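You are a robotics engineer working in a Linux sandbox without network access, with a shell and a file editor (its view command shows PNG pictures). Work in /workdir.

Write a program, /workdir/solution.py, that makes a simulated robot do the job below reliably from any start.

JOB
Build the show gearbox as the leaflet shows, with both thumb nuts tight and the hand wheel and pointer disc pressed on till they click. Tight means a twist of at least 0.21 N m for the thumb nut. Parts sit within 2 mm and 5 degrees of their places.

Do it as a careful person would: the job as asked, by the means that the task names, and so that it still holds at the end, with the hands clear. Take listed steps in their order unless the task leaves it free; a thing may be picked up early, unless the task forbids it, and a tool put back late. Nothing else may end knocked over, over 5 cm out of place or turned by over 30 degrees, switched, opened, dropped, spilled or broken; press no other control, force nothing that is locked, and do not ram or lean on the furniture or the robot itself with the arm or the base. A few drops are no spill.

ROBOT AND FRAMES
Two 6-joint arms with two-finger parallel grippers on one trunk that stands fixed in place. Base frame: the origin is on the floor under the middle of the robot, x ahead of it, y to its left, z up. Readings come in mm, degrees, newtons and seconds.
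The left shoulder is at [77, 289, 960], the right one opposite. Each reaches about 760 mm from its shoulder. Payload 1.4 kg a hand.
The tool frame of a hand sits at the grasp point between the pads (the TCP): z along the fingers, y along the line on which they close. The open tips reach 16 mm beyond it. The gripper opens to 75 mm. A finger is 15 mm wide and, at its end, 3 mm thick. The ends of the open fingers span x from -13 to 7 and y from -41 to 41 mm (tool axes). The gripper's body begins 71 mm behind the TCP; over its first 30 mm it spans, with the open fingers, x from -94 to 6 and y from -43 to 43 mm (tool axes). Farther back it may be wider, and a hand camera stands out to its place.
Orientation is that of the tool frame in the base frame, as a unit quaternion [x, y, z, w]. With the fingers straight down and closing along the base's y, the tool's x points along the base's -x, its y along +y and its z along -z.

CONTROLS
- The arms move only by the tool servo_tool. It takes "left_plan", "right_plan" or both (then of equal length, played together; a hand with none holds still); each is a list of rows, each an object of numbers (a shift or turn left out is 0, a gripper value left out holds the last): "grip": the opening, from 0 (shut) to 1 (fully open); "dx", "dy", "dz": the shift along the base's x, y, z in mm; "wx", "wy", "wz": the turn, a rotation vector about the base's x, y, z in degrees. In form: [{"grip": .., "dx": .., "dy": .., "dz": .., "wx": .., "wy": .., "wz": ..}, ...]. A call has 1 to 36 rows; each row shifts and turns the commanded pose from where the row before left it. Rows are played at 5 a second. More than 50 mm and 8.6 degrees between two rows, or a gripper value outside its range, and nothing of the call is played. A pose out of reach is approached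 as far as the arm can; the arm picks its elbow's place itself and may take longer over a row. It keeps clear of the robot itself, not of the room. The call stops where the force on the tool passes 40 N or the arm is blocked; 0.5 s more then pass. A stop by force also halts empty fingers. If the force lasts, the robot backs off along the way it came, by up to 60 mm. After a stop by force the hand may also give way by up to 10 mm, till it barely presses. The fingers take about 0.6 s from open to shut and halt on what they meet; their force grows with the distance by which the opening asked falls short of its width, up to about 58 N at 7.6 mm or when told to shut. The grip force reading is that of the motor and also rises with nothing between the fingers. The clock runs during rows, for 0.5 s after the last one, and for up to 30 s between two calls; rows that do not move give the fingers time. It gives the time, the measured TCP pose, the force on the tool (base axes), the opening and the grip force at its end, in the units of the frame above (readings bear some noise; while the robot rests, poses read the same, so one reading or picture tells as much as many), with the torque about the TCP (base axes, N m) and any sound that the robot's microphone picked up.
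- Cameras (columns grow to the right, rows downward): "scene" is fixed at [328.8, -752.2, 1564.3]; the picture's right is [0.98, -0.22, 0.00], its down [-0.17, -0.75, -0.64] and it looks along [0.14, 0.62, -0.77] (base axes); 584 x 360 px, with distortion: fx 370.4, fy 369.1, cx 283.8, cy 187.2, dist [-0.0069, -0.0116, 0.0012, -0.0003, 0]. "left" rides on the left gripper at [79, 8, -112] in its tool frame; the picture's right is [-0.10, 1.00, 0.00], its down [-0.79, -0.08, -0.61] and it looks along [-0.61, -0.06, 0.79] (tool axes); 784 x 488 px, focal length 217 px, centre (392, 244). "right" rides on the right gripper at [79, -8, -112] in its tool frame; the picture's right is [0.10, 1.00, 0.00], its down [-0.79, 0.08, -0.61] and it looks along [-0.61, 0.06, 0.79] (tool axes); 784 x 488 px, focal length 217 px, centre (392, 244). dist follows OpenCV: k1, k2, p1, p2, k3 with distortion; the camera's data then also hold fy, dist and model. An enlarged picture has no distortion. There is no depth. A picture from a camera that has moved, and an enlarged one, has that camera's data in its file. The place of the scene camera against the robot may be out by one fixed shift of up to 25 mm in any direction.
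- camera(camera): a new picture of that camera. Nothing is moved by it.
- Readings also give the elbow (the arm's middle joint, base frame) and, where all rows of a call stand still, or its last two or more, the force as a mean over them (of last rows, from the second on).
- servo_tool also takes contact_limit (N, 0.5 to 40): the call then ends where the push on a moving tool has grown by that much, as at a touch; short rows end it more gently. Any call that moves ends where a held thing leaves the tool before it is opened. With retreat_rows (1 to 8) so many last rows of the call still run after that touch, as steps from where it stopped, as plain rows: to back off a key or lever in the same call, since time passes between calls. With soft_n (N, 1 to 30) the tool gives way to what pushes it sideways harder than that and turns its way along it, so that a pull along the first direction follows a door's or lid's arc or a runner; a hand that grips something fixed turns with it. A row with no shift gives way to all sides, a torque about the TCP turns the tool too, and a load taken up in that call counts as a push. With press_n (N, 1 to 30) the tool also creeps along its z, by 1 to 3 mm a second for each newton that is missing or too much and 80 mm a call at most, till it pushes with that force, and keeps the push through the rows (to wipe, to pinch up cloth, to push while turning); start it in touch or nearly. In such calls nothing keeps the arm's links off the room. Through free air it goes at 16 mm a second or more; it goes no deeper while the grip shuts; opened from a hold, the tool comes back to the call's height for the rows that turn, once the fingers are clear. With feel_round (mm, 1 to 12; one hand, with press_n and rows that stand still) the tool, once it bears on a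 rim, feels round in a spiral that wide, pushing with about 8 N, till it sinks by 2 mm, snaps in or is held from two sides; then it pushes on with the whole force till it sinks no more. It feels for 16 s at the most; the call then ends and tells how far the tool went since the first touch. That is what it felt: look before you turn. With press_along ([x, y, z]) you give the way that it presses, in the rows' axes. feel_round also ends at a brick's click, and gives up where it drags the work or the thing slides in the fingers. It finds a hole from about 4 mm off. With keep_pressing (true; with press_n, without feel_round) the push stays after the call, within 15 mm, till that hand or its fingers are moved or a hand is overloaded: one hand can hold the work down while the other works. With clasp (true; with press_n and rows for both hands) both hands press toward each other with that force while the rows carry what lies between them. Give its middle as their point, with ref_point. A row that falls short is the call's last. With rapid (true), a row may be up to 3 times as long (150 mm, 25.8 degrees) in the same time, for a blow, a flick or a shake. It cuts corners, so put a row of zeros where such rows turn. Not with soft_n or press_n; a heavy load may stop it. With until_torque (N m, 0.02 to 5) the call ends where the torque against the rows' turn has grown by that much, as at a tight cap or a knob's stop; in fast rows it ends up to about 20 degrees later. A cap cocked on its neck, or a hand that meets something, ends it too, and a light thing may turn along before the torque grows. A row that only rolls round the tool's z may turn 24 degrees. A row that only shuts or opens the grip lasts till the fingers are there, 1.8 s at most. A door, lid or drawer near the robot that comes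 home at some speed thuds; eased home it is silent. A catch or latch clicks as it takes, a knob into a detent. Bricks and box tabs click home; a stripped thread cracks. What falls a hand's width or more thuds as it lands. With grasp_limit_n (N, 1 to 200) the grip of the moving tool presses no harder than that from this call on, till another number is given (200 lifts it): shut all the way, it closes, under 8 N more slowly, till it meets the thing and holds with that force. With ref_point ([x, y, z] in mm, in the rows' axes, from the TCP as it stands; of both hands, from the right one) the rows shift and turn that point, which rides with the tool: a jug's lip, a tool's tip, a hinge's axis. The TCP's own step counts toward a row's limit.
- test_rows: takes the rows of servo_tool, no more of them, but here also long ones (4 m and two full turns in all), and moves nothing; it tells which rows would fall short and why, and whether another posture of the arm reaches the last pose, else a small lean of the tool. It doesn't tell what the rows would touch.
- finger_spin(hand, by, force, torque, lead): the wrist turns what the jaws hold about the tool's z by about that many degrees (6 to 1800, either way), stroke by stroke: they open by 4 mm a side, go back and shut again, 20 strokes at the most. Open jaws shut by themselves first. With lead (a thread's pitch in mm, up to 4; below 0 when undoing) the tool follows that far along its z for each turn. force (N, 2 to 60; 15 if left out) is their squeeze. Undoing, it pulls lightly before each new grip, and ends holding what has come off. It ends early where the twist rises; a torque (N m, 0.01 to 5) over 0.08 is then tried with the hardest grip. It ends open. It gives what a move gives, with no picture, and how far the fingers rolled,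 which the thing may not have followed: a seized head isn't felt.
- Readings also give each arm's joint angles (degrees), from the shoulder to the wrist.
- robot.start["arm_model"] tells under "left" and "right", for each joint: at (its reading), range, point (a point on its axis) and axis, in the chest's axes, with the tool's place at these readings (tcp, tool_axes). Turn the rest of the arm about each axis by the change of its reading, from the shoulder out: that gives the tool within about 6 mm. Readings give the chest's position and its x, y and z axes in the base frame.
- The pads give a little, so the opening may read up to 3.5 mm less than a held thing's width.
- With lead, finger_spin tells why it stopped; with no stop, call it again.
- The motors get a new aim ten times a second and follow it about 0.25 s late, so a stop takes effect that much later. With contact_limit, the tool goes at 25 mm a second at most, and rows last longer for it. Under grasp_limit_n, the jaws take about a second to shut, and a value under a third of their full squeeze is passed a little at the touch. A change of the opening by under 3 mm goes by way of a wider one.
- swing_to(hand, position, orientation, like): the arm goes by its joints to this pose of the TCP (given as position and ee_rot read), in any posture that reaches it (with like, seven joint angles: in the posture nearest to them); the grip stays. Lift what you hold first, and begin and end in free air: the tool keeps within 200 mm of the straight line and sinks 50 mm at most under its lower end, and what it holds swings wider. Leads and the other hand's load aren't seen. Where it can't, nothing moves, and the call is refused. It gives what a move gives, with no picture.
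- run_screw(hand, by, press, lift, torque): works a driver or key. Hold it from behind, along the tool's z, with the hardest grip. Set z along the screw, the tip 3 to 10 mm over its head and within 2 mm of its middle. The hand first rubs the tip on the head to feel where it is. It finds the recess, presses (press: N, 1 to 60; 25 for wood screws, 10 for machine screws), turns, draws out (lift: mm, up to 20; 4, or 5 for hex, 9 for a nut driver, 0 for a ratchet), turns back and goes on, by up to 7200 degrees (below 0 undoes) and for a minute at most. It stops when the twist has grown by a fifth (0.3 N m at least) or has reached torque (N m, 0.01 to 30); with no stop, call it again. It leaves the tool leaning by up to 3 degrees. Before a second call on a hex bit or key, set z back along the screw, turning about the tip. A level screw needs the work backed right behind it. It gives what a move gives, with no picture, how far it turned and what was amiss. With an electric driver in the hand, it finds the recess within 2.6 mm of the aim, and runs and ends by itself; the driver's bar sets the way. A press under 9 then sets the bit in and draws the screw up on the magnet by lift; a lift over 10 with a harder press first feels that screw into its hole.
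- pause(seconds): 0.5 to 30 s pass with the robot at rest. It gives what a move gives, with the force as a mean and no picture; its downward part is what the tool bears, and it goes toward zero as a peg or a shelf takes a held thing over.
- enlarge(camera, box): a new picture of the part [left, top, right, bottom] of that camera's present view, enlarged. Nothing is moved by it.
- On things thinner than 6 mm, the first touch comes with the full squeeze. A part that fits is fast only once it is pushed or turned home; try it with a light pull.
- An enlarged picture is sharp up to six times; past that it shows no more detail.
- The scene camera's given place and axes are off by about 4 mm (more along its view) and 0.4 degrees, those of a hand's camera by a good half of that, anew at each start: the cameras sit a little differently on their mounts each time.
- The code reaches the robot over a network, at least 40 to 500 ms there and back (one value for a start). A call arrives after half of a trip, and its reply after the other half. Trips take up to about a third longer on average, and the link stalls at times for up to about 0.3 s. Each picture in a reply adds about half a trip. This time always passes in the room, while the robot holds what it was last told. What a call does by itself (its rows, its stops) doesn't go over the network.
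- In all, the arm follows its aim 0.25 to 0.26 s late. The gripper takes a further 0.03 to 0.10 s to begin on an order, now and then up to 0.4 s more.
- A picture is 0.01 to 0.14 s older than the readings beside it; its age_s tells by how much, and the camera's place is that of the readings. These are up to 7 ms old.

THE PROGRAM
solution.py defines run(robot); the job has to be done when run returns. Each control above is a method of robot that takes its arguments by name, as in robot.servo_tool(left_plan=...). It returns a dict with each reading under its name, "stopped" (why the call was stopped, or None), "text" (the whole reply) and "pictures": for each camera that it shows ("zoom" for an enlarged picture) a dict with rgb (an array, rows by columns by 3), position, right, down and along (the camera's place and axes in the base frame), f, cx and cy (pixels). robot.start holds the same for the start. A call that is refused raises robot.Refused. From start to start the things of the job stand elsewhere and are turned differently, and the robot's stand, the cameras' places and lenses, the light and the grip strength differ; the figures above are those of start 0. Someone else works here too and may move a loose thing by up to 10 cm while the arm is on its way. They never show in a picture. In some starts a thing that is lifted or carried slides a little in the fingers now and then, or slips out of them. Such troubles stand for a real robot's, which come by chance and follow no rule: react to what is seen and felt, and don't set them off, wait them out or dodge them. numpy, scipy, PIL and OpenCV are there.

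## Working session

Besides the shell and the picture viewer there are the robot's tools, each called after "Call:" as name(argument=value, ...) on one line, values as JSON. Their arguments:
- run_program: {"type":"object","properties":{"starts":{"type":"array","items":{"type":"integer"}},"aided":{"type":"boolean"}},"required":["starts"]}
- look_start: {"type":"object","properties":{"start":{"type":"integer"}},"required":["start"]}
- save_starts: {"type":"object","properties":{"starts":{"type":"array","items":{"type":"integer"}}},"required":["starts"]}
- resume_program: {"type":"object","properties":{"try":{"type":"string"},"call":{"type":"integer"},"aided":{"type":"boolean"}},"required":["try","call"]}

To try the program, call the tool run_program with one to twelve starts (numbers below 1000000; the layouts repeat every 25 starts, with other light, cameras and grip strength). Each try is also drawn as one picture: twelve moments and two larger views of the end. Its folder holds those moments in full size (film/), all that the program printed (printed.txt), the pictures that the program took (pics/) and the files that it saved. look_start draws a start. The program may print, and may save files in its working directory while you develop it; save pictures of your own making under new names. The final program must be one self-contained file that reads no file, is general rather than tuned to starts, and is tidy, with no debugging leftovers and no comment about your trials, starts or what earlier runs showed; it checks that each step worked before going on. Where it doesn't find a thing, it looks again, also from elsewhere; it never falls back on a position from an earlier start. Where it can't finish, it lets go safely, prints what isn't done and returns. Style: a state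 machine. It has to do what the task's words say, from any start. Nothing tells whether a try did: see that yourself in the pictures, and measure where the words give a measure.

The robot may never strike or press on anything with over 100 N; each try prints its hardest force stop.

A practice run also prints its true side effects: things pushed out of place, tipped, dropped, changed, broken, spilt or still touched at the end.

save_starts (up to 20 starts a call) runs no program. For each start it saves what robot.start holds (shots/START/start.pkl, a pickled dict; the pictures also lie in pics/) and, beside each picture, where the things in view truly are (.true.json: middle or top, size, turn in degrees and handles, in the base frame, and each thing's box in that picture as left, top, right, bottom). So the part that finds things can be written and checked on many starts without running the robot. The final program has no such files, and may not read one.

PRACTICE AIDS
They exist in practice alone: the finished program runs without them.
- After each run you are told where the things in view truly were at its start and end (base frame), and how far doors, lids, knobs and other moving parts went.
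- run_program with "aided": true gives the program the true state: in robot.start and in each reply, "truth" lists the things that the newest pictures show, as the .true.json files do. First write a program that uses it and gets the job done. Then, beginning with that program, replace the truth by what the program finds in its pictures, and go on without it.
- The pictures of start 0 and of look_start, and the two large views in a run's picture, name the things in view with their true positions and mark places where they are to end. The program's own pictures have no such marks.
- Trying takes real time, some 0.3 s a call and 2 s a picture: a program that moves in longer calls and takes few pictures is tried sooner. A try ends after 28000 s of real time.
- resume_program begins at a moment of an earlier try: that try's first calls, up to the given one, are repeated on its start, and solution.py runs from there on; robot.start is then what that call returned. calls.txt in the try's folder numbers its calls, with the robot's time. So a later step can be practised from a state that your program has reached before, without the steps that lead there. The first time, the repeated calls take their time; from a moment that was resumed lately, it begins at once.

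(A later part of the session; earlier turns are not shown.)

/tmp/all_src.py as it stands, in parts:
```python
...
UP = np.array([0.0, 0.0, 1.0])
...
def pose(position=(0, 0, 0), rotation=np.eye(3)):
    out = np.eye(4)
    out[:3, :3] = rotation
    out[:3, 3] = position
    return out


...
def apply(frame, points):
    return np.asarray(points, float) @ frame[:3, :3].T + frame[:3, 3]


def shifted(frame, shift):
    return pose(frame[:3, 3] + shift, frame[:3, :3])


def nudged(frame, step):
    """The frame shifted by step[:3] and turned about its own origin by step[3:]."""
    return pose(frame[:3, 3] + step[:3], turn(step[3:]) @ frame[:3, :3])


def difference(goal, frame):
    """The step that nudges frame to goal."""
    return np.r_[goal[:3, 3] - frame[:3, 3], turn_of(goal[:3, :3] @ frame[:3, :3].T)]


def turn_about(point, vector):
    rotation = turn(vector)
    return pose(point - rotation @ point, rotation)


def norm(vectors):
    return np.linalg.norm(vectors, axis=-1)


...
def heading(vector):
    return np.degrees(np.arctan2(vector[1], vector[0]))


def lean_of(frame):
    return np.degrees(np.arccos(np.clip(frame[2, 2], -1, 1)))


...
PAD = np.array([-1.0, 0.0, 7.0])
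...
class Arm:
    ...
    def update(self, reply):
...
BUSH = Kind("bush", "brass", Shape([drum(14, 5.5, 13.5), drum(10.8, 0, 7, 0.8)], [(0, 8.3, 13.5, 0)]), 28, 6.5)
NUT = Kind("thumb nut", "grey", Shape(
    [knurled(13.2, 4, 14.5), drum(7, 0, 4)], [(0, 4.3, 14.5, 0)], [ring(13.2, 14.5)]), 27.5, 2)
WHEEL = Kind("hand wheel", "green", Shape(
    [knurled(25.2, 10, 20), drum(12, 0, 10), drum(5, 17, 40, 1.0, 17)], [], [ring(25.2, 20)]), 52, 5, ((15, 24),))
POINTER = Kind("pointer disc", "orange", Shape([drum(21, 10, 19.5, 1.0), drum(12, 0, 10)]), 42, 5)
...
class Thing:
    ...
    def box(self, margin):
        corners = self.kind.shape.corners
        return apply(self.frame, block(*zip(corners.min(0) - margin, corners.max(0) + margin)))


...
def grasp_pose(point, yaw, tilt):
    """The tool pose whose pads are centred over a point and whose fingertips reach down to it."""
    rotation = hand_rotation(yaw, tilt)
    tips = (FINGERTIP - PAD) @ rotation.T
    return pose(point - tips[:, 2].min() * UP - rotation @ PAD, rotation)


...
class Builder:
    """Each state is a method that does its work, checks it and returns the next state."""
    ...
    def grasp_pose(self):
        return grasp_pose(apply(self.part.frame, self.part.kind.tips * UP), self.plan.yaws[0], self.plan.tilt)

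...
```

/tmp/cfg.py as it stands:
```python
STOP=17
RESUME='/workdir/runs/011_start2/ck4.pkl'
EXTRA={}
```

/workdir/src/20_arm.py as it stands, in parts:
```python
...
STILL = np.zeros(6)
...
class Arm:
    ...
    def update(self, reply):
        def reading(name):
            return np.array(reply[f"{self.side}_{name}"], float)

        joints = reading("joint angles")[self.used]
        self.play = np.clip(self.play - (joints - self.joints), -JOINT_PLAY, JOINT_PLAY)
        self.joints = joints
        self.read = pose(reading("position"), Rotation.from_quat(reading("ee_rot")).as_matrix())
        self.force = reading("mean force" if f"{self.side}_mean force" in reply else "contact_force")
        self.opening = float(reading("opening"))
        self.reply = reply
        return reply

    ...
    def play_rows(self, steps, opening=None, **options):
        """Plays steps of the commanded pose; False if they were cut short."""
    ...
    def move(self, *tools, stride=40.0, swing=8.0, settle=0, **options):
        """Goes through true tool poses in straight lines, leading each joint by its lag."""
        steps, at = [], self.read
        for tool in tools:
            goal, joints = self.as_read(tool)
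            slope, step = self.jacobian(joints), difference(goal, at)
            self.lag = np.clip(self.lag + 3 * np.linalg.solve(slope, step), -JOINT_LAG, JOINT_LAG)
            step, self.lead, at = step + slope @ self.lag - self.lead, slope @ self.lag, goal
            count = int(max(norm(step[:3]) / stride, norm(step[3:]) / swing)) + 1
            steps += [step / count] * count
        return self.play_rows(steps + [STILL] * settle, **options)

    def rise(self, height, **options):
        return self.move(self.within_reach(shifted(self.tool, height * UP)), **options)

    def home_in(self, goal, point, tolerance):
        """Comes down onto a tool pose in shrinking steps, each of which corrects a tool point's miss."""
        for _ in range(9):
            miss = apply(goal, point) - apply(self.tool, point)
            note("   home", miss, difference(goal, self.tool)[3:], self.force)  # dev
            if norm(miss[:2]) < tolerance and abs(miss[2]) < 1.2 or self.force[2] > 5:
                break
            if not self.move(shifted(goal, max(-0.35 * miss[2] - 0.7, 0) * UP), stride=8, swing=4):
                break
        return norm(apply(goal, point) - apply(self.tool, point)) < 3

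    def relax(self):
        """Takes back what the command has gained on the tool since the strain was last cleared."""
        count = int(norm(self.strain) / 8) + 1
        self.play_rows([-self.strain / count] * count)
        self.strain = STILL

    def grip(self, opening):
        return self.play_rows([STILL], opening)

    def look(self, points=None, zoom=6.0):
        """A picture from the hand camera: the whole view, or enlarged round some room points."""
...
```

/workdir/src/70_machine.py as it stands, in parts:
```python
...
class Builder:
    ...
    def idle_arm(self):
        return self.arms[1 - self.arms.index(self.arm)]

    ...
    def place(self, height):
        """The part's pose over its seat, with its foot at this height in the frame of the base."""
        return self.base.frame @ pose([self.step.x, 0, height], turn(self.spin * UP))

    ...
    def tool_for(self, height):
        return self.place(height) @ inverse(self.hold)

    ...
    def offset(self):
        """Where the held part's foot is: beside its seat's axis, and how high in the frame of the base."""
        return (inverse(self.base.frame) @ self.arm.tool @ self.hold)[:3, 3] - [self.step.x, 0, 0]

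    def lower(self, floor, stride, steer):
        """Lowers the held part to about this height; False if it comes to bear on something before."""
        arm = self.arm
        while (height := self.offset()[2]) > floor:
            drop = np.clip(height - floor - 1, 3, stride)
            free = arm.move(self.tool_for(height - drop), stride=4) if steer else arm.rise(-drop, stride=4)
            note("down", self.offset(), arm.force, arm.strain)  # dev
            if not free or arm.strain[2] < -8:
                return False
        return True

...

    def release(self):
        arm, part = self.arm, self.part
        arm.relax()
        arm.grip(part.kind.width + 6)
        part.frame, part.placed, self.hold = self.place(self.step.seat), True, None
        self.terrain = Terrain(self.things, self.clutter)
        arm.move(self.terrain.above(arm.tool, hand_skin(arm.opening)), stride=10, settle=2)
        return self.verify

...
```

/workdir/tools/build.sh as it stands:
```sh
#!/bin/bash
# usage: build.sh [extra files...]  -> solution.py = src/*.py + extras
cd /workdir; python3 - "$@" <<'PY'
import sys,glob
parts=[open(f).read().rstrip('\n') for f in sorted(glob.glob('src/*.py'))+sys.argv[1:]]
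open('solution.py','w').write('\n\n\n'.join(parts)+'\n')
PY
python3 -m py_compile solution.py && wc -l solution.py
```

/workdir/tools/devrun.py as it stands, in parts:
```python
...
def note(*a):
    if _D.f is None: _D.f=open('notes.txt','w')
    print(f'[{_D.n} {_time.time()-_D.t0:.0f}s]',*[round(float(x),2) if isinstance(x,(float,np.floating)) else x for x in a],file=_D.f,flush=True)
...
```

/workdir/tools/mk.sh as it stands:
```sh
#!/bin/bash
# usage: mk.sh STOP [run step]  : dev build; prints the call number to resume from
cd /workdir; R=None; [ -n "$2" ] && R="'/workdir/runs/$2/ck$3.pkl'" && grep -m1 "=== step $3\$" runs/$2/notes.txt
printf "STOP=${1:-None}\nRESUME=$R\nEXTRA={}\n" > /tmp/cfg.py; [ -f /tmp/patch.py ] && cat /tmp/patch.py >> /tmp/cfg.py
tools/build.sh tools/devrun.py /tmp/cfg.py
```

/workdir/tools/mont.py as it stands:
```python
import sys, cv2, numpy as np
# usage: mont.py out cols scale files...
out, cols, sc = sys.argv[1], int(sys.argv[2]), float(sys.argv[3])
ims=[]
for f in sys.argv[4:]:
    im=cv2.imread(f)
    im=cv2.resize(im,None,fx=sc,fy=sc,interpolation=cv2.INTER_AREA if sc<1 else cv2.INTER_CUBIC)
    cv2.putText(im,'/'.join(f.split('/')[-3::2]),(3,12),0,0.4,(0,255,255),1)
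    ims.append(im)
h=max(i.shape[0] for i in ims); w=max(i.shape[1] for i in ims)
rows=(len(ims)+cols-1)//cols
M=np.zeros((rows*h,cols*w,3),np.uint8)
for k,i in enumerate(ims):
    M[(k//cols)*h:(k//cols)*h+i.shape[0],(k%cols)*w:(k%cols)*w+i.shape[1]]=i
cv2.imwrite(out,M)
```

```bash
cd /workdir; python3 - <<'E'
s=open('src/20_arm.py').read()
s=s.replace('''        steps, at = [], self.read
''','''        steps, at, self.strain = [], self.read, self.strain + self.lead
''').replace('''        return self.play_rows(steps + [STILL] * settle, **options)
''','''        self.strain = self.strain - self.lead
        return self.play_rows(steps + [STILL] * settle, **options)
''')
a=s.index('    def home_in'); b=s.index('    def relax')
s=s[:a]+'''    def steer(self, goal, drop):
        """Goes down by a step and takes off most of the miss from the line above a tool pose."""
        step = 0.7 * difference(goal, self.tool)
        step[2] = -drop
        return self.move(nudged(self.tool, step), stride=5, swing=4)

    def home_in(self, goal, point, tolerance):
        """Comes down onto a tool pose in shrinking steps, till a point of the tool is at its place."""
        self.strain = STILL
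        for _ in range(9):
            miss = apply(self.tool, point) - apply(goal, point)
            note("   home", miss, difference(goal, self.tool)[3:], self.force)  # dev
            if norm(miss[:2]) < tolerance and abs(miss[2]) < 1.5 or self.strain[2] < -8:
                break
            if not self.steer(goal, miss[2] if miss[2] < 7 else 0.8 * miss[2] - 3):
                break
        return norm(apply(goal, point) - apply(self.tool, point)) < 3

'''+s[b:]
s=s.replace("self.lag + 3 * np","self.lag + 2 * np")
s=s.replace('''    def grip(self, opening):
        return self.play_rows([STILL], opening)''','''    def grip(self, opening, **options):
        return self.play_rows([STILL], opening, **options)''')
s=s.replace('''        self.opening = float(reading("opening"))
''','''        self.twist, self.opening = float(reading("torque")[2]), float(reading("opening"))
''')
open('src/20_arm.py','w').write(s)
s=open('src/70_machine.py').read()
a=s.index('    def lower(self'); b=s.index('    def release(self)')
s=s[:a]+'''    def enter(self):
        """Feeds the part's foot into its hole or onto its pin, bearing only lightly on a rim."""
        arm = self.arm
        arm.home_in(self.tool_for(self.step.entry + 3), self.hold[:3, 3], 1.0)
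        arm.strain = STILL
        for _ in range(7):
            free = arm.steer(self.tool_for(self.step.entry), min(5, 9 + arm.strain[2]))
            note("enter", self.offset(), arm.force, arm.strain[:3])  # dev
            if not free or self.offset()[2] < self.step.entry - 2.5:
                return free
        return False

    def lower(self):
        """Slides the part down till it bears on something; True if that is its seat."""
        arm = self.arm
        arm.strain = STILL
        while (gap := self.offset()[2] - self.step.seat) > -8 and arm.strain[2] > -7:
            if not arm.rise(-np.clip(gap - 1, 5, 14), stride=4):
                break
            note("down", self.offset(), arm.force, arm.strain[:3])  # dev
        note("lowered", gap)  # dev
        return gap < 2

    def insert(self):
        entered = self.enter()
        if self.part.kind is NUT:
            return self.screw
        if not entered:
            return None
        seated = self.lower()
        if self.part.kind in (WHEEL, POINTER):
            return self.press
        if not seated and self.part.kind is not BUSH:
            return None
        return self.release

    def press(self):
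        arm = self.arm
        for force in (8, 12, 16, 20, 25, 30):
            arm.play_rows([STILL] * 15, press_n=force, press_along=[0, 0, -1])
            note("press", force, self.offset(), arm.force, lean_of(arm.tool @ self.hold))  # dev
            if "click" in arm.reply["text"]:
                break
        arm.strain = STILL
        arm.play_rows([STILL] * 3)
        note("after", self.offset(), arm.force)  # dev
        return self.release

    def screw(self):
        arm = self.arm
        axis = self.place(0)[:3, 3]
        arm.grip(0, grasp_limit_n=15)
        for k in range(40):
            tool = self.tool_for(self.offset()[2])
            free = arm.move(*(turn_about(axis, -a * UP) @ tool for a in range(-37 if k else 8, 49, 8)), swing=8.5, until_torque=0.15)
            note("stroke", k, self.offset(), arm.force, arm.twist, arm.strain, arm.opening)  # dev
            if not free:
                break
            if k == 0:
                arm.relax()
            tool = self.tool_for(self.offset()[2])
            arm.grip(NUT.width + 12)
            arm.move(*(turn_about(axis, a * UP) @ tool for a in range(-35, 46, 8)), swing=8.5)
            note("back", self.offset(), arm.force, arm.twist)  # dev
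            if k % 4 == 0: self.idle_arm.look(self.part.box(15))  # dev
            arm.grip(0)
        arm.grip(0, grasp_limit_n=200)
        arm.strain = STILL
        for k in range(7):
            arm.move(turn_about(axis, -1.5 * UP) @ arm.tool, settle=3)
            note("twist", arm.force, arm.reply[arm.side + "_torque"], arm.strain, heading(arm.tool[:3, 1]))  # dev
            if abs(arm.twist) > 0.6:
                break
        return self.release

'''+s[b:]
open('src/70_machine.py','w').write(s)
E
cat > tools/n.sh <<'E'
#!/bin/bash
# usage: n.sh run [grep -v patterns] : compact notes
r=$1; shift; grep -v -E -e '-- ' ${1:+-e "$1"} /workdir/runs/$r/notes.txt | sed 's/^\[\([0-9]*\) [0-9]*s\]/\1/; s/  */ /g; s/\[ /[/g; s/ \]/]/g' | cut -c1-220
E
chmod +x tools/n.sh; tools/mk.sh 16 014_start2 8
```

```text
[293 224s] === step 8
1600 solution.py
```

Call:
resume_program(try="014_start2", call=293)

```text
start 2: the program ran to its end; ended at 651 s after 210 calls; force stops 0; side effects: none; picture: runs/015_start2/film.png
truly, at the start (base frame, mm): steel shaft middle [551.0, 242.0, 774.0], turned -94.0 degrees; steel shaft middle [548.0, 202.0, 774.0], turned -94.0 degrees; steel shaft middle [545.0, 162.0, 774.0], turned -94.0 degrees; steel shaft middle [542.0, 122.0, 774.0], turned -94.0 degrees; input pinion middle [479.0, 272.0, 772.0], turned -53.0 degrees; double gear middle [414.0, -501.0, 752.0], turned 120.0 degrees; double gear middle [382.0, 197.0, 752.0], turned 14.0 degrees; output gear middle [402.0, -280.0, 759.0], turned -143.0 degrees; short spacer middle [624.0, 266.0, 746.0], turned -75.0 degrees; short spacer middle [593.0, -106.0, 746.0], turned -24.0 degrees; long spacer middle [540.0, -114.0, 752.0], turned -80.0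 degrees; bridge plate middle [315.0, -90.0, 755.0], turned -90.0 degrees; pillar middle [259.0, -86.0, 759.0], turned -123.0 degrees; flanged bush middle [460.0, -364.0, 747.0], turned -67.0 degrees; pillar middle [531.0, -437.0, 759.0], turned -145.0 degrees; flanged bush middle [380.0, -160.0, 747.0], turned 12.0 degrees
truly, at the end (base frame, mm): steel shaft middle [455.0, -70.0, 774.0], turned -126.0 degrees; steel shaft middle [455.0, -110.0, 774.0], turned -125.0 degrees; input pinion middle [455.0, -29.0, 788.0], turned -86.0 degrees; double gear middle [455.0, -70.0, 768.0], turned -126.0 degrees; double gear middle [456.0, -110.0, 781.0], turned -18.0 degrees; output gear middle [455.0, -149.0, 800.0], turned -128.0 degrees; short spacer middle [455.0, -70.0, 787.0], turned -84.0 degrees; short spacer middle [455.0, -110.0, 762.0], turned -48.0 degrees; bridge plate middle [455.0, -90.0, 797.0], turned -90.0 degrees; pillar middle [456.0, 18.0, 775.0], turned -98.0 degrees; flanged bush middle [456.0, -29.0, 801.0], turned -26.0 degrees; pillar middle [455.0, -197.0, 775.0], turned -39.0 degrees; flanged bush middle [455.0, -149.0, 801.0], turned 23.0 degrees; thumb nut middle [561.0, 40.0, 747.0], turned -151.0 degrees; thumb nut middle [372.0, -52.0, 747.0], turned 131.0 degrees; hand wheel middle [595.0, -208.0, 760.0], turned 94.0 degrees
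steps done 16 real 699 cpu 14
```

```bash
cd /workdir; tools/n.sh 015_start2 'lifted|carried|home|down|hover' | cut -c1-100;  python3 tools/mont.py view/a.png 1 0.6 $(ls runs/015_start2/sk*verify.jpg | tail -3)
```

```text
293 === step 8
293 plan yellow double gear [395.88 190.65 740.47] left 28 [-18.02 -45.84] 4.48
301 grasp 30.3 52.8 [0.13 0.19 1.06] [-0.17 0.28 0.09 -0.05 0.02 -0.07]
306 register left [0.64 -0.55 0.18] [0.03 -0.01 0.13] 0.72
306 register right [-1. 0.23 -0.22] [-0.07 0. -0.06] 0.7
306 in hand [0.49 -0.47 0.14 0.28 -0.61 0.17] 0.72 [0.03 0.03 0.03 0.12 0.1 0.09]
310 enter [-0.27 0.31 61.06] [0.9 -1.5 1.5] [0.37 0.19 -0.12]
311 enter [0.12 0.83 58.85] [-0.3 0.2 1.4] [0.36 1.08 -3.24]
315 lowered -0.19
321 register left [0.71 0.02 -0.23] [-0.01 0.02 0.04] 0.63
321 register right [-1.6 0.36 -0.09] [-0.05 -0. -0.09] 0.69
321 verify [-0.22 -0.43 0.44 -0.19 -0.04 -0.11] 0.75
321 === step 9
321 plan short spacer [639. 256.81 739.92] left 28 [-4.26 -12.88] 5.67
330 grasp 14.3 53.0 [-1.06 -0.03 0.23] [0.25 -0.8 0.53 0.03 -0.05 0.09]
335 register left [-0.8 0.18 -0.24] [0.02 -0.04 -0.04] 0.69
335 register right [-0.81 0.19 0.3] [-0.06 0.04 -0.05] 0.7
335 in hand [0.26 -0.14 -1.4 -0.2 0.45 -0.15] 0.83 [0.1 0.07 0.07 0.49 0.49 3.89]
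340 enter [-0.45 -1.29 58.4] [-1.4 1.4 0.2] [0.6 -1.52 2.77]
344 lowered 0.64
350 register left [-0.72 -0.73 0.07] [-0.02 0.01 -0.04] 0.69
350 register right [-0.26 0.89 0.24] [-0.06 0.03 -0.02] 0.71
350 verify [-0. -0.41 0.58 0.05 0.25 0.09] 0.9
350 === step 10
350 plan output gear [409.94 -287.57 739.9] right 4 [2.05 19.28] 2.79
357 grasp 15.0 52.5 [0.3 -0.5 1.48] [0.19 -0.29 0.09 -0. 0.11 0.11]
362 register right [0.25 1.04 0.52] [-0.06 0.01 -0.04] 0.84
362 register left [-0.9 1.38 -0.94] [0.02 0.05 -0.04] 0.64
362 in hand [0.09 0.05 0.79 -0.15 -0.3 0.21] 0.7 [0.03 0.03 0.04 0.1 0.1 0.07]
364 enter [0.02 -1.13 61.62] [-3.7 -1.4 0.8] [1.38 -0.57 -0.29]
365 enter [-0.32 0.2 56.55] [-0.4 0.2 0.2] [0.42 0.55 -0.21]
368 lowered -0.42
374 register right [-0.41 0.03 -0.12] [0.06 0.02 0.01] 0.85
374 register left [-0.64 1.45 -0.78] [-0.05 0.02 -0.06] 0.65
374 verify [0.05 0.33 -0.17 -0.01 0.09 -0.05] 0.72
374 === step 11
374 plan pillar [269.3 -91.68 739.98] left 20 [-61.87 -35.45] 2.81
380 grasp 18.5 52.8 [0.34 -0.03 0.46] [0.27 0.57 -0.16 0.03 0.1 -0.1]
385 register left [0.99 0.91 -0.58] [-0.05 -0.05 -0.03] 0.81
385 register right [0.05 -1.79 0.02] [-0.02 0.05 -0.11] 0.74
385 in hand [0.59 -0.4 -0.02 0.31 0.02 1.91] 0.86 [0.05 0.05 0.05 0.18 0.19 2.83]
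388 enter [-0.1 0.28 69.17] [-0.6 1. -0.5] [-0.23 0.01 0.88]
394 lowered -0.01
400 register left [-0.19 -0.47 -0.1] [-0.03 0.03 -0.03] 0.69
400 register right [0.1 -1.33 0.24] [0. 0.02 -0.06] 0.71
400 verify [0.4 0.06 0.12 0.16 0.17 0.98] 0.98
400 === step 12
400 plan pillar [537.8 -446.36 739.92] right 12 [-17.03 88.23] 4.33
407 grasp 18.9 53.2 [2.31 -1.14 -0.07] [0.23 0.34 0.17 -0.1 0.13 0.01]
412 register right [0.26 -0.66 0.38] [0.04 0.02 0.03] 0.93
412 register left [-1.06 2.07 -1.04] [-0.01 0.04 0.06] 0.65
412 in hand [-0.25 -0.07 -0.06 -0.01 0.12 0.68] 0.75 [0.03 0.06 0.05 0.2 0.13 2.6]
416 enter [-0.49 -0.63 69.96] [-5.2 -2.2 -1.2] [0.8 -0.78 1.29]
422 lowered -0.3
428 register right [-0.13 0.19 -0.31] [0.03 0.03 0.03] 0.81
428 register left [-1.14 1.73 -0.62] [-0.05 0.01 -0.01] 0.62
428 verify [0.23 0.27 -0.06 -0.11 0.02 -1.97] 0.86
428 === step 13
428 plan bridge plate [325.24 -96.03 752.45] right 12 [89.38 89.27] 4.18
436 grasp 35.4 53.0 [0.48 0.67 -0.14] [-0.2 0.02 0.02 -0.05 -0.1 -0.]
441 register right [0.23 -0.28 0.44] [-0.04 -0.05 -0.12] 1.0
441 register left [-1.18 0.68 -1.33] [0.15 0.03 0.18] 0.68
441 in hand [-0.08 0.45 -0.33 0.04 0.5 -0.08] 0.8 [0.04 0.05 0.03 0.02 0.14 0.02]
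444 enter [-0.14 -0.44 71.65] [-0.9 0.7 -0.6] [0.46 0.08 0.17]
445 enter [0.31 -0.04 66.77] [-0.2 0. -0.5] [0.55 0.11 0.04]
448 lowered -0.31
454 register right [-0.38 0.2 -0.03] [-0.01 -0. 0.06] 0.98
454 register left [-1.02 0.62 -1.21] [0.17 0.02 0.14] 0.65
454 verify [0.04 -0.09 0.01 -0.09 0.05 -0.1] 0.86
454 === step 14
454 plan bush [467.53 -372.91 739.91] right 12 [-10.14 32.85] 2.63
460 grasp 26.7 53.2 [-2.55 0.49 0.16] [-0.54 0.13 -0.59 -0.01 -0.15 0.]
465 register right [-0.37 0.47 0.03] [0.01 0. 0.05] 0.77
465 register left [-0.79 0.02 -1.01] [0.16 0.01 0.08] 0.68
465 in hand [0.46 0.57 0.74 0.34 -0.18 0.05] 0.8 [0.05 0.05 0.04 0.25 0.23 2.16]
468 enter [0.38 1.07 77.62] [1.4 0.4 -0.2] [-0.77 0.26 -0.63]
469 enter [-0.62 -0.41 73.02] [-0.5 -0.3 0.1] [-0.05 -0.45 -1.04]
472 lowered 4.41
478 register right [0.41 -0.63 -0.32] [-0.01 0.01 0.02] 0.78
478 register left [-1.27 0.41 -0.81] [0.15 0. 0.04] 0.67
478 verify [0.61 -0.54 -0.29 0.24 -0.04 0.83] 0.85
478 === step 15
478 plan bush [389.58 -166.87 739.79] right 12 [7.02 19.36] 2.35
484 grasp 26.7 53.1 [0.71 0.76 -0.02] [0.06 0.04 -0.01 -0.02 -0.03 -0.11]
489 register right [0.07 0.02 0.12] [0. -0.02 -0.03] 0.86
489 register left [-1.3 0.44 -1.06] [0.1 0.02 0.01] 0.64
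489 in hand [0.25 0.33 0.47 0.09 0.04 -1.] 0.81 [0.05 0.04 0.04 0.24 0.2 2.21]
492 enter [0.4 0.69 77.99] [-1.7 1.2 0.4] [-0.64 0.22 -1.33]
493 enter [-0.22 0.15 72.91] [1.1 0.5 1.1] [-0.41 -0.5 -1.24]
497 lowered -0.57
503 register right [-0.83 0.49 0.03] [0.04 -0.01 0.03] 0.81
503 register left [-0.73 0.99 -0.59] [-0.05 0.06 -0.08] 0.63
503 verify [0.21 -0.02 0.03 0.37 0.01 0.58] 0.89
503 === step 16
```

View /workdir/view/a.png

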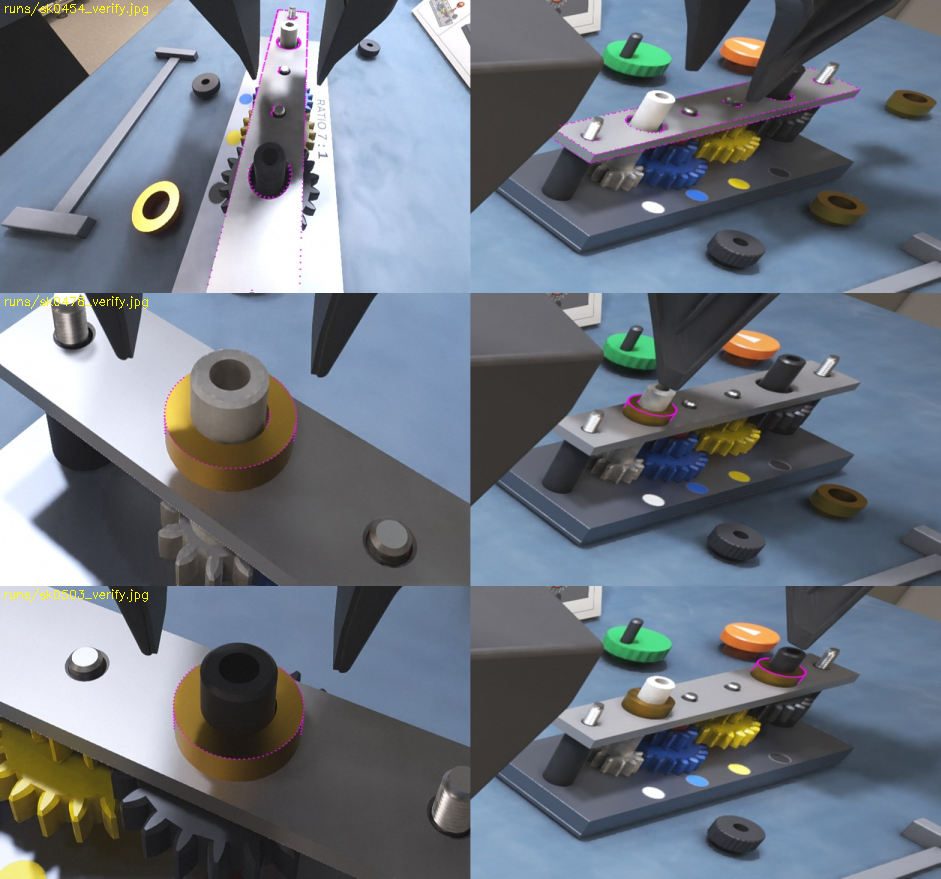

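```bash
cd /workdir; tools/mk.sh 17 015_start2 16
```

```text
[503 699s] === step 16
1600 solution.py
```

Call:
resume_program(try="015_start2", call=503)

```text
start 2: the program ran to its end; ended at 920 s after 140 calls; force stops 0; side effects: none; picture: runs/016_start2/film.png
truly, at the start (base frame, mm): steel shaft middle [551.0, 242.0, 774.0], turned -94.0 degrees; steel shaft middle [548.0, 202.0, 774.0], turned -94.0 degrees; steel shaft middle [545.0, 162.0, 774.0], turned -94.0 degrees; steel shaft middle [542.0, 122.0, 774.0], turned -94.0 degrees; input pinion middle [479.0, 272.0, 772.0], turned -53.0 degrees; double gear middle [414.0, -501.0, 752.0], turned 120.0 degrees; double gear middle [382.0, 197.0, 752.0], turned 14.0 degrees; output gear middle [402.0, -280.0, 759.0], turned -143.0 degrees; short spacer middle [624.0, 266.0, 746.0], turned -75.0 degrees; short spacer middle [593.0, -106.0, 746.0], turned -24.0 degrees; long spacer middle [540.0, -114.0, 752.0], turned -80.0 degrees; bridge plate middle [315.0, -90.0, 755.0], turned -90.0 degrees; pillar middle [259.0, -86.0, 759.0], turned -123.0 degrees; flanged bush middle [460.0, -364.0, 747.0], turned -67.0 degrees; pillar middle [531.0, -437.0, 759.0], turned -145.0 degrees; flanged bush middle [380.0, -160.0, 747.0], turned 12.0 degrees
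truly, at the end (base frame, mm): steel shaft middle [455.0, -69.0, 774.0], turned -126.0 degrees; steel shaft middle [455.0, -109.0, 774.0], turned -124.0 degrees; steel shaft middle [455.0, -149.0, 774.0], turned -124.0 degrees; input pinion middle [455.0, -30.0, 788.0], turned -86.0 degrees; double gear middle [455.0, -70.0, 768.0], turned -127.0 degrees; double gear middle [455.0, -110.0, 781.0], turned -18.0 degrees; output gear middle [455.0, -150.0, 800.0], turned -128.0 degrees; short spacer middle [455.0, -70.0, 787.0], turned -84.0 degrees; short spacer middle [455.0, -110.0, 762.0], turned -48.0 degrees; long spacer middle [455.0, -150.0, 768.0], turned -79.0 degrees; bridge plate middle [455.0, -90.0, 797.0], turned -90.0 degrees; pillar middle [455.0, 19.0, 775.0], turned -96.0 degrees; flanged bush middle [454.0, -30.0, 801.0], turned -24.0 degrees; pillar middle [455.0, -197.0, 775.0], turned -39.0 degrees; flanged bush middle [455.0, -150.0, 801.0], turned 24.0 degrees; thumb nut middle [561.0, 40.0, 747.0], turned -151.0 degrees
steps done 17 real 1360 cpu 6
```

```bash
cd /workdir; tools/n.sh 016_start2 'lifted|carried|home|down|hover|back' | cut -c1-200
```

```text
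503 === step 16
503 plan thumb nut [382.77 -58.71 740.37] right 20 [36.81 37.42] 2.8
509 grasp 26.7 53.6 [-0.96 -1.42 0.63] [-1.21 0.43 0.2 -0.14 -0.33 0.02]
514 register right [-0.19 0.42 -0.08] [-0.03 0.04 0.03] 0.75
514 register left [-0.52 -0.52 -0.63] [0.14 -0.01 0.] 0.68
514 in hand [0.64 0.86 0.51 0.67 0.26 0.27] 0.58 [0.1 0.09 0.08 0.25 0.22 2.92]
518 enter [-0.1 0.48 71.55] [1.2 -0.1 0.2] [-0.43 -0.24 -1.01]
519 enter [-0.03 1.08 67.23] [-2.4 -3.6 2.1] [-1.59 -0. -1.71]
521 stroke 0 [0.43 0.83 66.8] [-7.3 -6.1 -0.5] 0.06 [-1.57 -0.56 -1.21 -0.06 0.05 0.14] 27.0
527 stroke 1 [0.09 2.44 65.45] [-5.9 -5.3 0.2] 0.09 [-3.82 -2.1 1.29 -0.63 0.26 0.07] 27.4
531 stroke 2 [-0.15 1.1 64.27] [-4.8 -4.9 0.3] 0.08 [-3.15 -2.37 1.71 -0.36 -0.13 -0.1] 27.2
535 stroke 3 [-0.05 0.29 66.] [2.7 3.8 0.4] 0.08 [-3.57 -2.53 -0.12 -0.47 -0.3 -0.12] 27.0
539 stroke 4 [0.25 1.35 67.05] [5.7 4.5 0.7] -0.03 [-4.59 -1.12 -0.96 -0.53 -0.89 0.31] 26.9
544 stroke 5 [-0.14 -0.2 65.29] [-3.2 -3.2 0.3] 0.07 [-3.02 -1.01 1.96 -0.47 -1.44 -0.23] 26.9
548 stroke 6 [-0.25 2.21 65.61] [-1.5 -2.5 -0.3] 0.06 [-3.14 -0.99 2.47 -0.83 -1.43 0.16] 26.9
552 stroke 7 [-0.06 -0.08 63.17] [-3.9 -4.3 0.2] 0.02 [-2.77 -0.55 2.72 -0.51 -2.14 -0.06] 26.9
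556 stroke 8 [-0.24 2.72 63.75] [-1. -0.6 -0.2] 0.08 [-4.4 -0.99 1.9 -0.88 -1.91 -0.22] 26.5
561 stroke 9 [0.94 1.92 64.91] [5.8 3.6 -0.2] 0.05 [-4.63 0.55 -0.35 -0.84 -2.33 -0.01] 26.9
565 stroke 10 [-0.52 -0.38 63.65] [-2.7 -3.4 -0.3] 0.06 [-2.66 -0.31 1.55 -0.76 -2.74 -0.07] 27.0
569 stroke 11 [-0.04 1.97 63.49] [2.5 1.5 -0.5] 0.04 [-5. -0.45 1.39 -1.08 -2.81 -0.23] 27.0
573 stroke 12 [-0.07 1.45 63.79] [-3. -3.1 -0.7] 0.06 [-4.83 0.31 0.37 -1.14 -3.23 0.14] 27.0
578 stroke 13 [-0.35 -0.68 63.28] [-2.1 -1.7 1.] 0.11 [-3.76 0.37 0.73 -0.91 -3.45 -0.07] 27.2
582 stroke 14 [-0.01 1.52 63.41] [2.7 1.4 0.5] 0.09 [-5.2 0.43 1.19 -1. -3.76 -0.01] 27.2
586 stroke 15 [0.59 0.77 65.76] [7. 5.1 1.4] 0.08 [-5.23 1.27 -0.81 -1.21 -4.2 0.13] 27.2
590 stroke 16 [-0.23 1.06 65.86] [-3. -3.9 -0.9] 0.03 [-4.55 0.29 0.72 -1.1 -4.55 -0.09] 27.2
595 stroke 17 [-0.11 -0.86 65.39] [-2.6 -2.2 -0.8] 0.04 [-2.97 0.7 0.89 -1.06 -5.03 -0.05] 27.2
599 stroke 18 [-0.36 0.28 67.29] [-0.1 -1.1 0.4] 0.03 [-3.09 1.01 -0.9 -1.07 -5.33 -0.33] 27.0
603 stroke 19 [0.71 1.14 65.88] [-5. -4.7 -0.6] 0.09 [-3.41 0.91 0.71 -1.48 -5.74 0.23] 26.7
607 stroke 20 [-0.55 -0.06 66.55] [5.4 3.2 -0.2] 0.04 [-2.74 0.53 -1.5 -1.48 -6.2 -0.02] 26.7
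612 stroke 21 [0.41 0.19 65.15] [-2.8 -2.5 0.] 0.06 [-3.06 1.45 0.07 -1.47 -6.44 0.13] 26.7
616 stroke 22 [-0.56 -0.83 63.12] [7. 5.5 0.8] 0.05 [-1.59 0.7 1.63 -1.31 -7.02 -0.08] 26.9
620 stroke 23 [-0.27 0.52 66.02] [0.2 -0.9 0.6] 0.11 [-2.62 1.03 -0.71 -1.28 -7.17 -0.02] 26.9
624 stroke 24 [0.02 0.05 63.86] [-5.4 -4.7 -0.7] 0.11 [-2.85 1.27 1.49 -1.49 -7.21 -0.11] 26.9
629 ! servo_tool STOP stopped in row 3 (right hand): the torque grew by the amount asked; the commanded pose is now the measured one
629 stroke 25 [0.45 0.21 63.91] [-1.7 -2.1 -0.8] -0.04 [0. 0. 0. 0. 0. 0.] 27.0
631 twist [-1.9 -1.63 -1.68] [-0.01, -0.12, 0.09] [0.31 -0.59 -0.12 -0.06 -0.07 -1.18] 162.2
632 twist [0.3 -0.05 -0.64] [-0.07, -0.17, 0.14] [0.09 -0.28 -0.14 0.03 -0.11 -1.68] 161.2
633 twist [0.32 -0.3 -1.45] [0.02, 0.0, 0.2] [0.67 -0.98 -0.16 0.05 0. -1.57] 159.59
634 twist [1.42 0.91 -0.73] [-0.09, -0.11, 0.2] [0.07 -0.25 -0.08 -0.11 -0.08 -2.08] 158.71
635 twist [3.47 2.44 -0.04] [-0.11, -0.1, 0.2] [0.87 -1.04 -0.21 -0.03 -0.09 -1.83] 156.85
636 twist [1.4 -0.03 -0.35] [-0.04, 0.01, 0.2] [0.97 -1.1 -0.12 -0.02 0.02 -1.63] 155.15
637 twist [0.47 -0.04 -1.46] [-0.03, -0.03, 0.21] [0.87 -1.17 -0.14 0.04 -0.05 -1.94] 153.96
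643 register right [-0.1 -0.36 -0.31] [-0.03 -0.04 0.16] 0.96
643 register left [-1.36 -0.55 -0.31] [0.13 0.03 0.03] 0.7
643 verify [0.18 0.14 0.36 0.15 0.05 -1.3] 0.73
643 === step 17
```

```bash
cd /workdir; cat > /tmp/patch.py <<'E'
def _screw(self):
    arm = self.arm
    axis = self.place(0)[:3, 3]
    if self.step.x<0:
        arm.grip(0, grasp_limit_n=15); turned=0
        for k in range(40):
            tool = self.tool_for(max(67-turned*1.25/360,61))
            free = arm.move(*(turn_about(axis, -a * UP) @ tool for a in range(-52 if k else 8, 61, 8)), swing=8.5, until_torque=0.15)
            turned+=120 if k else 60
            note("stroke", k, self.offset(), arm.force, arm.twist, heading(arm.tool[:3, 1]))
            if not free: break
            arm.grip(NUT.width + 12)
            arm.move(*(turn_about(axis, a * UP) @ tool for a in range(-36, 61, 24)), swing=25.5, rapid=True)
            note("back", self.offset(), arm.force, arm.twist, heading(arm.tool[:3, 1]),arm.reply['time'])
            arm.grip(0)
        arm.grip(NUT.width + 12)
        arm.move(turn_about(axis, 0 * UP) @ tool, *(turn_about(axis, a * UP) @ tool for a in range(10, 61, 10)))
        arm.home_in(turn_about(axis, 60 * UP) @ tool, PAD, 0.7)
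        arm.grip(0, grasp_limit_n=200)
        arm.strain = STILL
        for k in range(45):
            arm.move(turn_about(axis, -3 * UP) @ arm.tool, settle=3)
            note("twist", arm.force, arm.reply[arm.side + "_torque"], arm.strain[5], heading(arm.tool[:3, 1]))
            if k%4==0: arm.look(self.part.box(12))
            if abs(arm.twist) > 1.2 or 'crack' in arm.reply['text']: break
    else:
        arm.move(*(turn_about(axis, -a * UP) @ arm.tool for a in range(8, 49, 8)), swing=8.5)
        arm.grip(NUT.width + 14)
        goal=grasp_pose(self.place(70)[:3,3],10,0)@pose([PAD[0],0,0])
        arm.move(shifted(goal,8*UP),swing=4); arm.home_in(goal,PAD,0.6)
        for k in range(3):
            arm.update(self.robot.finger_spin(hand=arm.side,by=1800,lead=1.25,torque=0.3)); note('spin',arm.tool[:3,3]-goal[:3,3],arm.twist,arm.reply['time'],arm.opening)
        arm.strain=STILL
    return self.release
Builder.screw=_screw
E
tools/mk.sh 21 015_start2 16
```

```text
[503 699s] === step 16
1635 solution.py
```

Call:
resume_program(try="015_start2", call=503)

```text
start 2: the program ran to its end; ended at 1005 s after 225 calls; force stops 0; side effects: gb wheel is still touched; picture: runs/017_start2/film.png
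truly, at the start (base frame, mm): steel shaft middle [551.0, 242.0, 774.0], turned -94.0 degrees; steel shaft middle [548.0, 202.0, 774.0], turned -94.0 degrees; steel shaft middle [545.0, 162.0, 774.0], turned -94.0 degrees; steel shaft middle [542.0, 122.0, 774.0], turned -94.0 degrees; input pinion middle [479.0, 272.0, 772.0], turned -53.0 degrees; double gear middle [414.0, -501.0, 752.0], turned 120.0 degrees; double gear middle [382.0, 197.0, 752.0], turned 14.0 degrees; output gear middle [402.0, -280.0, 759.0], turned -143.0 degrees; short spacer middle [624.0, 266.0, 746.0], turned -75.0 degrees; short spacer middle [593.0, -106.0, 746.0], turned -24.0 degrees; long spacer middle [540.0, -114.0, 752.0], turned -80.0 degrees; bridge plate middle [315.0, -90.0, 755.0], turned -90.0 degrees; pillar middle [259.0, -86.0, 759.0], turned -123.0 degrees; flanged bush middle [460.0, -364.0, 747.0], turned -67.0 degrees; pillar middle [531.0, -437.0, 759.0], turned -145.0 degrees; flanged bush middle [380.0, -160.0, 747.0], turned 12.0 degrees
truly, at the end (base frame, mm): steel shaft middle [455.0, -69.0, 774.0], turned -126.0 degrees; steel shaft middle [455.0, -109.0, 774.0], turned -125.0 degrees; input pinion middle [455.0, -30.0, 788.0], turned -86.0 degrees; double gear middle [455.0, -70.0, 768.0], turned -127.0 degrees; double gear middle [455.0, -110.0, 781.0], turned -19.0 degrees; output gear middle [455.0, -150.0, 800.0], turned -128.0 degrees; short spacer middle [455.0, -70.0, 787.0], turned -85.0 degrees; short spacer middle [455.0, -110.0, 762.0], turned -48.0 degrees; bridge plate middle [455.0, -90.0, 797.0], turned -90.0 degrees; pillar middle [455.0, 19.0, 775.0], turned -96.0 degrees; flanged bush middle [455.0, -30.0, 801.0], turned -25.0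 degrees; pillar middle [455.0, -197.0, 775.0], turned -40.0 degrees; flanged bush middle [455.0, -149.0, 801.0], turned 23.0 degrees; thumb nut middle [455.0, 19.0, 807.0], turned 73.0 degrees; hand wheel middle [459.0, -29.0, 840.0], turned 117.0 degrees; pointer disc middle [569.0, -315.0, 750.0], turned -78.0 degrees
steps done 18 real 1421 cpu 10
```

```bash
cd /workdir; tools/n.sh 017_start2 'lifted|carried|home|hover|register' | cut -c1-400
```

```text
503 === step 16
503 plan thumb nut [382.77 -58.71 740.37] right 20 [36.81 37.42] 2.8
510 grasp 26.7 53.2 [0.83 0.73 0.04] [0.67 -0.03 0.53 0.16 0.22 -0.06]
515 in hand [-0.44 -0.08 0.14 -0.14 0.13 0.54] 0.68 [0.08 0.08 0.06 0.24 0.22 2.88]
518 enter [-1.21 -0.28 72.55] [0.6 0.7 1.8] [-0.03 -0.72 -0.7]
519 enter [0.36 0.56 67.66] [-3.9 -2.8 0.6] [-1.25 0.64 -0.82]
521 stroke 0 [0.05 0.94 68.11] [6. 5.2 2.2] 0.03 71.83
523 back [-1.23 -0.11 65.9] [-7.2 -4.8 -0.2] -0.03 -172.51 675.2
525 stroke 1 [1.68 2.79 63.86] [-5.7 -5.9 -1.5] 0.08 67.05
527 back [-0.2 -2.8 68.03] [-7. -4.9 0.] -0.04 -172.12 684.3
529 stroke 2 [-0.04 1.48 67.64] [-4.1 -5.9 -0.7] 0.09 67.68
531 back [-1.34 -3.8 66.23] [4.5 2.4 0.1] 0.06 -172.45 693.5
533 stroke 3 [-0.11 0.81 63.63] [-6. -6.2 -0.5] 0.04 67.48
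535 back [1.51 -2.96 68.86] [4.5 3.9 -0.3] -0.03 -172.67 702.5
537 stroke 4 [0.75 1.55 68.73] [5.2 4.4 2.6] 0.06 67.57
539 back [-0.59 -2.45 62.51] [-2.5 -0.8 -0.1] -0.03 -172.4 712.1
541 stroke 5 [0.46 1.54 60.35] [-1.2 -2.5 -2.9] 0.08 67.66
543 back [0.53 -2.95 67.05] [-7.3 -4.2 -0.3] -0.01 -172.16 721.3
545 stroke 6 [1.19 2.31 66.39] [5.2 4.7 -0.6] 0.05 67.03
547 back [-2.34 -2.17 67.68] [2.8 2.5 -0.5] -0.02 -172.26 731.1
549 stroke 7 [0.41 2.39 66.22] [-2.1 -2.4 -0.7] 0.05 67.52
551 back [-1.6 -1.38 65.22] [4.2 3.4 -0.9] -0.04 -172.34 741.4
553 stroke 8 [0.82 2.09 61.58] [-7. -7.4 -0.3] 0.08 67.42
555 back [-0.54 -2.54 66.09] [2.9 1.2 0.5] -0.04 -172.09 750.4
557 stroke 9 [0.79 1.29 65.36] [-5.1 -5.7 0.] 0.04 67.16
559 back [0.46 -1.84 62.76] [-7.8 -4.2 -0.7] -0.06 -172.29 759.6
561 stroke 10 [-0.47 -0.57 61.36] [-1.9 -1.3 -0.3] 0.06 67.54
563 back [0.12 -1.72 66.24] [0.7 1.1 0.9] -0.04 -172.66 768.9
565 stroke 11 [-0.14 1.25 64.14] [4.4 3.3 -0.1] 0.07 67.78
567 back [0.86 -2.48 63.45] [-6.2 -4.4 -0.1] -0.02 -172.37 779.1
569 stroke 12 [0.15 0.88 62.61] [-3.9 -5.3 -0.1] 0.05 67.2
571 back [0.02 -2.55 62.35] [-6.3 -4.1 -0.6] -0.05 -172.79 788.1
573 stroke 13 [-0.48 -0.16 61.39] [-5.4 -5.4 0.4] 0.04 67.65
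575 back [1.14 -1.36 61.35] [-6.1 -3.5 -0.6] -0.06 -172.77 797.1
577 stroke 14 [-0.1 -1.81 60.2] [-4.2 -3.9 -0.7] 0.06 67.69
579 back [-0.05 1.29 62.04] [5.9 3.8 0.5] -0.05 -172.63 805.3
581 stroke 15 [-0.31 -0.1 60.47] [-4.5 -4.9 -0.1] 0.06 67.49
583 back [-0.34 -0.63 61.81] [-6. -4.2 0.1] -0.04 -172.67 814.3
585 stroke 16 [0.98 0.67 59.62] [-6.7 -6.5 0.2] 0.01 67.81
587 back [-1.25 1.07 64.28] [5. 3.5 0.2] -0.04 -172.65 824.0
589 stroke 17 [0.12 0.51 61.66] [-2.2 -2.6 -0.1] 0.04 67.48
591 back [0. -1.6 60.05] [-7.3 -3.8 0.3] -0.03 -172.28 833.6
593 ! servo_tool STOP stopped in row 12 (right hand): the torque grew by the amount asked; the commanded pose is now the measured one
593 stroke 18 [0.15 -0.23 60.03] [1.1 0.7 0.1] -0.03 109.64
601 twist [2.11 1.51 0.33] [-0.01, -0.05, 0.09] -1.0 -174.54
603 twist [4.86 2.9 0.19] [0.04, -0.13, 0.11] -1.09 -177.45
604 twist [3.72 1.45 0.38] [0.06, -0.1, 0.14] -1.22 179.68
605 twist [4.5 2.28 0.41] [0.07, 0.29, 0.29] -1.91 177.47
606 twist [4.4 1.89 0.38] [-0.03, 0.16, 0.25] -1.85 174.31
608 twist [4.59 1.97 0.12] [0.0, -0.11, 0.28] -2.11 171.57
609 twist [4.29 1.64 0.41] [0.04, 0.33, 0.41] -2.46 168.93
610 twist [2.98 1.4 0.55] [-0.2, 0.09, 0.46] -2.7 166.17
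611 twist [0.49 -0.89 -0.97] [0.06, 0.1, 0.46] -3.23 163.69
613 twist [4.39 1.38 0.44] [0.06, 0.29, 0.45] -2.96 160.42
614 twist [-0.58 -2.13 -1.38] [0.08, 0.0, 0.53] -3.53 158.0
615 twist [3.68 0.8 0.39] [0.09, 0.03, 0.57] -3.83 155.29
616 twist [0.69 -1.55 -0.67] [-0.05, 0.33, 0.66] -3.86 152.31
618 twist [-1.41 -2.6 -1.] [0.02, 0.08, 0.63] -4.3 149.75
619 twist [3.68 1.6 0.65] [-0.08, -0.11, 0.5] -3.63 146.09
620 twist [1.76 0.05 -0.21] [0.02, 0.07, 0.47] -3.57 143.02
621 twist [4.86 1.39 0.19] [0.17, 0.39, 0.46] -2.96 139.42
623 twist [-1.11 -1.91 -1.43] [0.06, -0.15, 0.51] -3.62 137.08
624 twist [2.44 -0.31 -0.55] [0.16, -0.02, 0.57] -3.94 134.39
625 twist [1.25 -1.13 -1.46] [0.1, 0.08, 0.75] -4.67 132.13
626 twist [0.14 -2.21 -1.61] [-0.08, 0.0, 0.76] -5.05 129.51
628 twist [0.14 -1.83 -1.61] [0.28, 0.05, 0.85] -5.42 126.87
629 twist [0.34 -2.38 -2.1] [0.08, 0.11, 0.86] -5.48 123.93
630 twist [-1.09 -3.71 -1.12] [0.55, 0.16, 0.95] -5.54 120.99
631 twist [0.43 -1.87 -0.01] [-0.02, 0.07, 0.98] -5.84 118.28
633 twist [-0.67 -3.1 0.39] [-0.18, 0.07, 0.87] -5.58 115.02
634 twist [1.71 -0.29 1.02] [0.03, 0.06, 0.89] -5.36 111.8
635 twist [-1.52 -4.01 -0.01] [0.34, 0.15, 0.77] -4.94 108.39
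636 twist [0.28 -1.81 0.46] [0.0, 0.0, 0.66] -4.27 104.73
638 twist [-1.19 -2.44 0.86] [-0.04, 0.02, 0.55] -4.0 101.46
639 twist [-0.59 -1.66 1.51] [-0.03, -0.06, 0.5] -3.61 98.07
640 twist [0.34 -1.26 0.42] [0.14, 0.02, 0.44] -3.1 94.57
641 twist [-1.74 -3.27 0.25] [-0.08, 0.02, 0.53] -3.54 92.0
643 twist [-1.51 -2.87 0.01] [-0.08, 0.13, 0.56] -3.83 89.29
644 twist [-0.59 -2.55 0.12] [-0.07, 0.19, 0.75] -4.84 87.29
645 twist [-0.72 -3.38 -0.08] [-0.09, 0.05, 0.87] -5.26 84.71
646 twist [-1.27 -4.02 -0.47] [0.04, 0.14, 0.84] -5.22 81.68
648 twist [-1.52 -3.37 0.2] [-0.04, 0.15, 0.75] -4.83 78.29
649 twist [2.82 1.13 1.06] [-0.18, 0.16, 0.64] -4.32 74.79
650 twist [-1.18 -2.14 0.16] [-0.12, 0.09, 0.6] -4.18 71.66
651 twist [-2.42 -3.08 0.44] [0.08, -0.06, 0.67] -4.0 68.48
653 twist [0.01 -1.28 -0.1] [0.24, -0.1, 0.59] -2.98 64.45
654 twist [-3.06 -4.1 0.16] [-0.16, 0.06, 0.42] -2.69 61.17
655 twist [-2.44 -3.58 0.] [-0.05, 0.1, 0.47] -2.91 58.38
656 twist [0.19 -1.53 0.17] [-0.33, 0.35, 0.49] -3.64 56.1
663 verify [0.32 -0.24 0.27 0.19 0.53 -1.57] 0.71
663 === step 17
663 plan thumb nut [573.63 31.15 739.87] left 42 [-27.62 -51.32] 8.1
670 grasp 26.7 53.6 [-2.26 1.3 0.99] [-0.48 1.1 0.07 0.07 -0.14 -0.04]
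675 in hand [2.12 -2.9 -0.11 -0.01 0.15 -0.08] 0.79 [0.39 0.53 0.14 0.18 0.19 3.72]
684 enter [0. -0.73 72.64] [1.5 -0.8 0.5] [0.47 0.14 -1.77]
685 enter [1.47 0.84 71.98] [0.3 -0.3 0.6] [-0.65 1.56 -5.47]
686 enter [1. 2.04 72.3] [4.8 -6.4 1.2] [-2.38 2.32 -9.21]
687 enter [1. 1.59 71.06] [-2.6 2.6 0.2] [-2.34 4.2 -7.97]
688 enter [1.99 0.94 71.98] [6.1 -6.8 -0.6] [-2.92 6.14 -9.99]
689 enter [0.04 0.07 71.77] [-3.9 3.6 1.1] [-4.47 4.52 -9.13]
690 enter [0.3 0.21 72.37] [1.7 -1.5 0.9] [-4.64 4.91 -9.46]
691 ! servo_tool left hand out of reach, approached as far as the arm can: row 4 (row 4: the arm is stretched; short by 2.0 mm and 4.0 degrees)
693 ! servo_tool left hand out of reach, approached as far as the arm can: row 3 (row 3: the arm is stretched; short by 3.0 mm and 3.0 degrees)
694 ! servo_tool left hand out of reach, approached as far as the arm can: row 4 (row 4: the arm is stretched; short by 2.0 mm and 3.0 degrees)
695 ! finger_spin STOP fingers rolled: 0.0 | strokes: 0 | stopped: the jaws are shut, and hold nothing
695 spin [-9.81 19.84 -8.16] 0.01 963.2 0.0
696 ! finger_spin STOP fingers rolled: 0.0 | strokes: 0 | stopped: the jaws are shut, and hold nothing
696 spin [-9.91 19.84 -8.16] 0.0 965.3 0.0
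697 ! finger_spin STOP fingers rolled: 0.0 | strokes: 0 | stopped: the jaws are shut, and hold nothing
697 spin [-9.91 19.84 -8.16] -0.02 967.4 0.0
700 ! servo_tool left hand out of reach, approached as far as the arm can: row 2 (row 2: the arm is stretched; short by 9.0 mm and 0.0 degrees)
703 verify [-0.24 -0.13 -1.04 0.21 -0.12 -0.3] 0.15
703 === step 18
703 plan hand wheel [604.61 -217.58 739.75] right 20 [8.62 32.42] 2.77
713 grasp 50.3 53.3 [0.55 0.54 -0.08] [1.03 -1.3 0.8 0.45 -0.01 -0.01]
718 in hand [-0.06 0.25 -0.98 0.3 0.13 -0.36] 0.56 [0.07 0.07 0.06 0.12 0.09 0.57]
722 enter [1.16 1.02 79.06] [-3.2 -2.9 0.3] [-0.63 -0.72 -2.01]
723 enter [1.36 1.37 78.58] [0.5 0.5 4.2] [-1.66 -1.15 -6.79]
724 enter [0.8 1.18 78.61] [0.1 0.1 4.2] [-2.59 -1.74 -8.95]
725 enter [0.87 0.79 78.59] [-1.3 -1.1 1.1] [-3.46 -1.94 -8.84]
726 enter [1.04 1.21 78.71] [-0.4 0.6 3.1] [-4.07 -2.49 -8.86]
727 enter [1.45 1.07 78.53] [-0.3 -0.3 1.5] [-4.94 -3.02 -9.04]
728 enter [1.54 1.57 78.65] [2.9 2.3 3.5] [-5.92 -3.32 -9.21]
```

```bash
cd /workdir; python3 tools/mont.py view/a.png 1 0.6 runs/017_start2/sk0675_hand.jpg runs/017_start2/sk0703_verify.jpg runs/017_start2/sk0718_hand.jpg
```

```text
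(no output)
```

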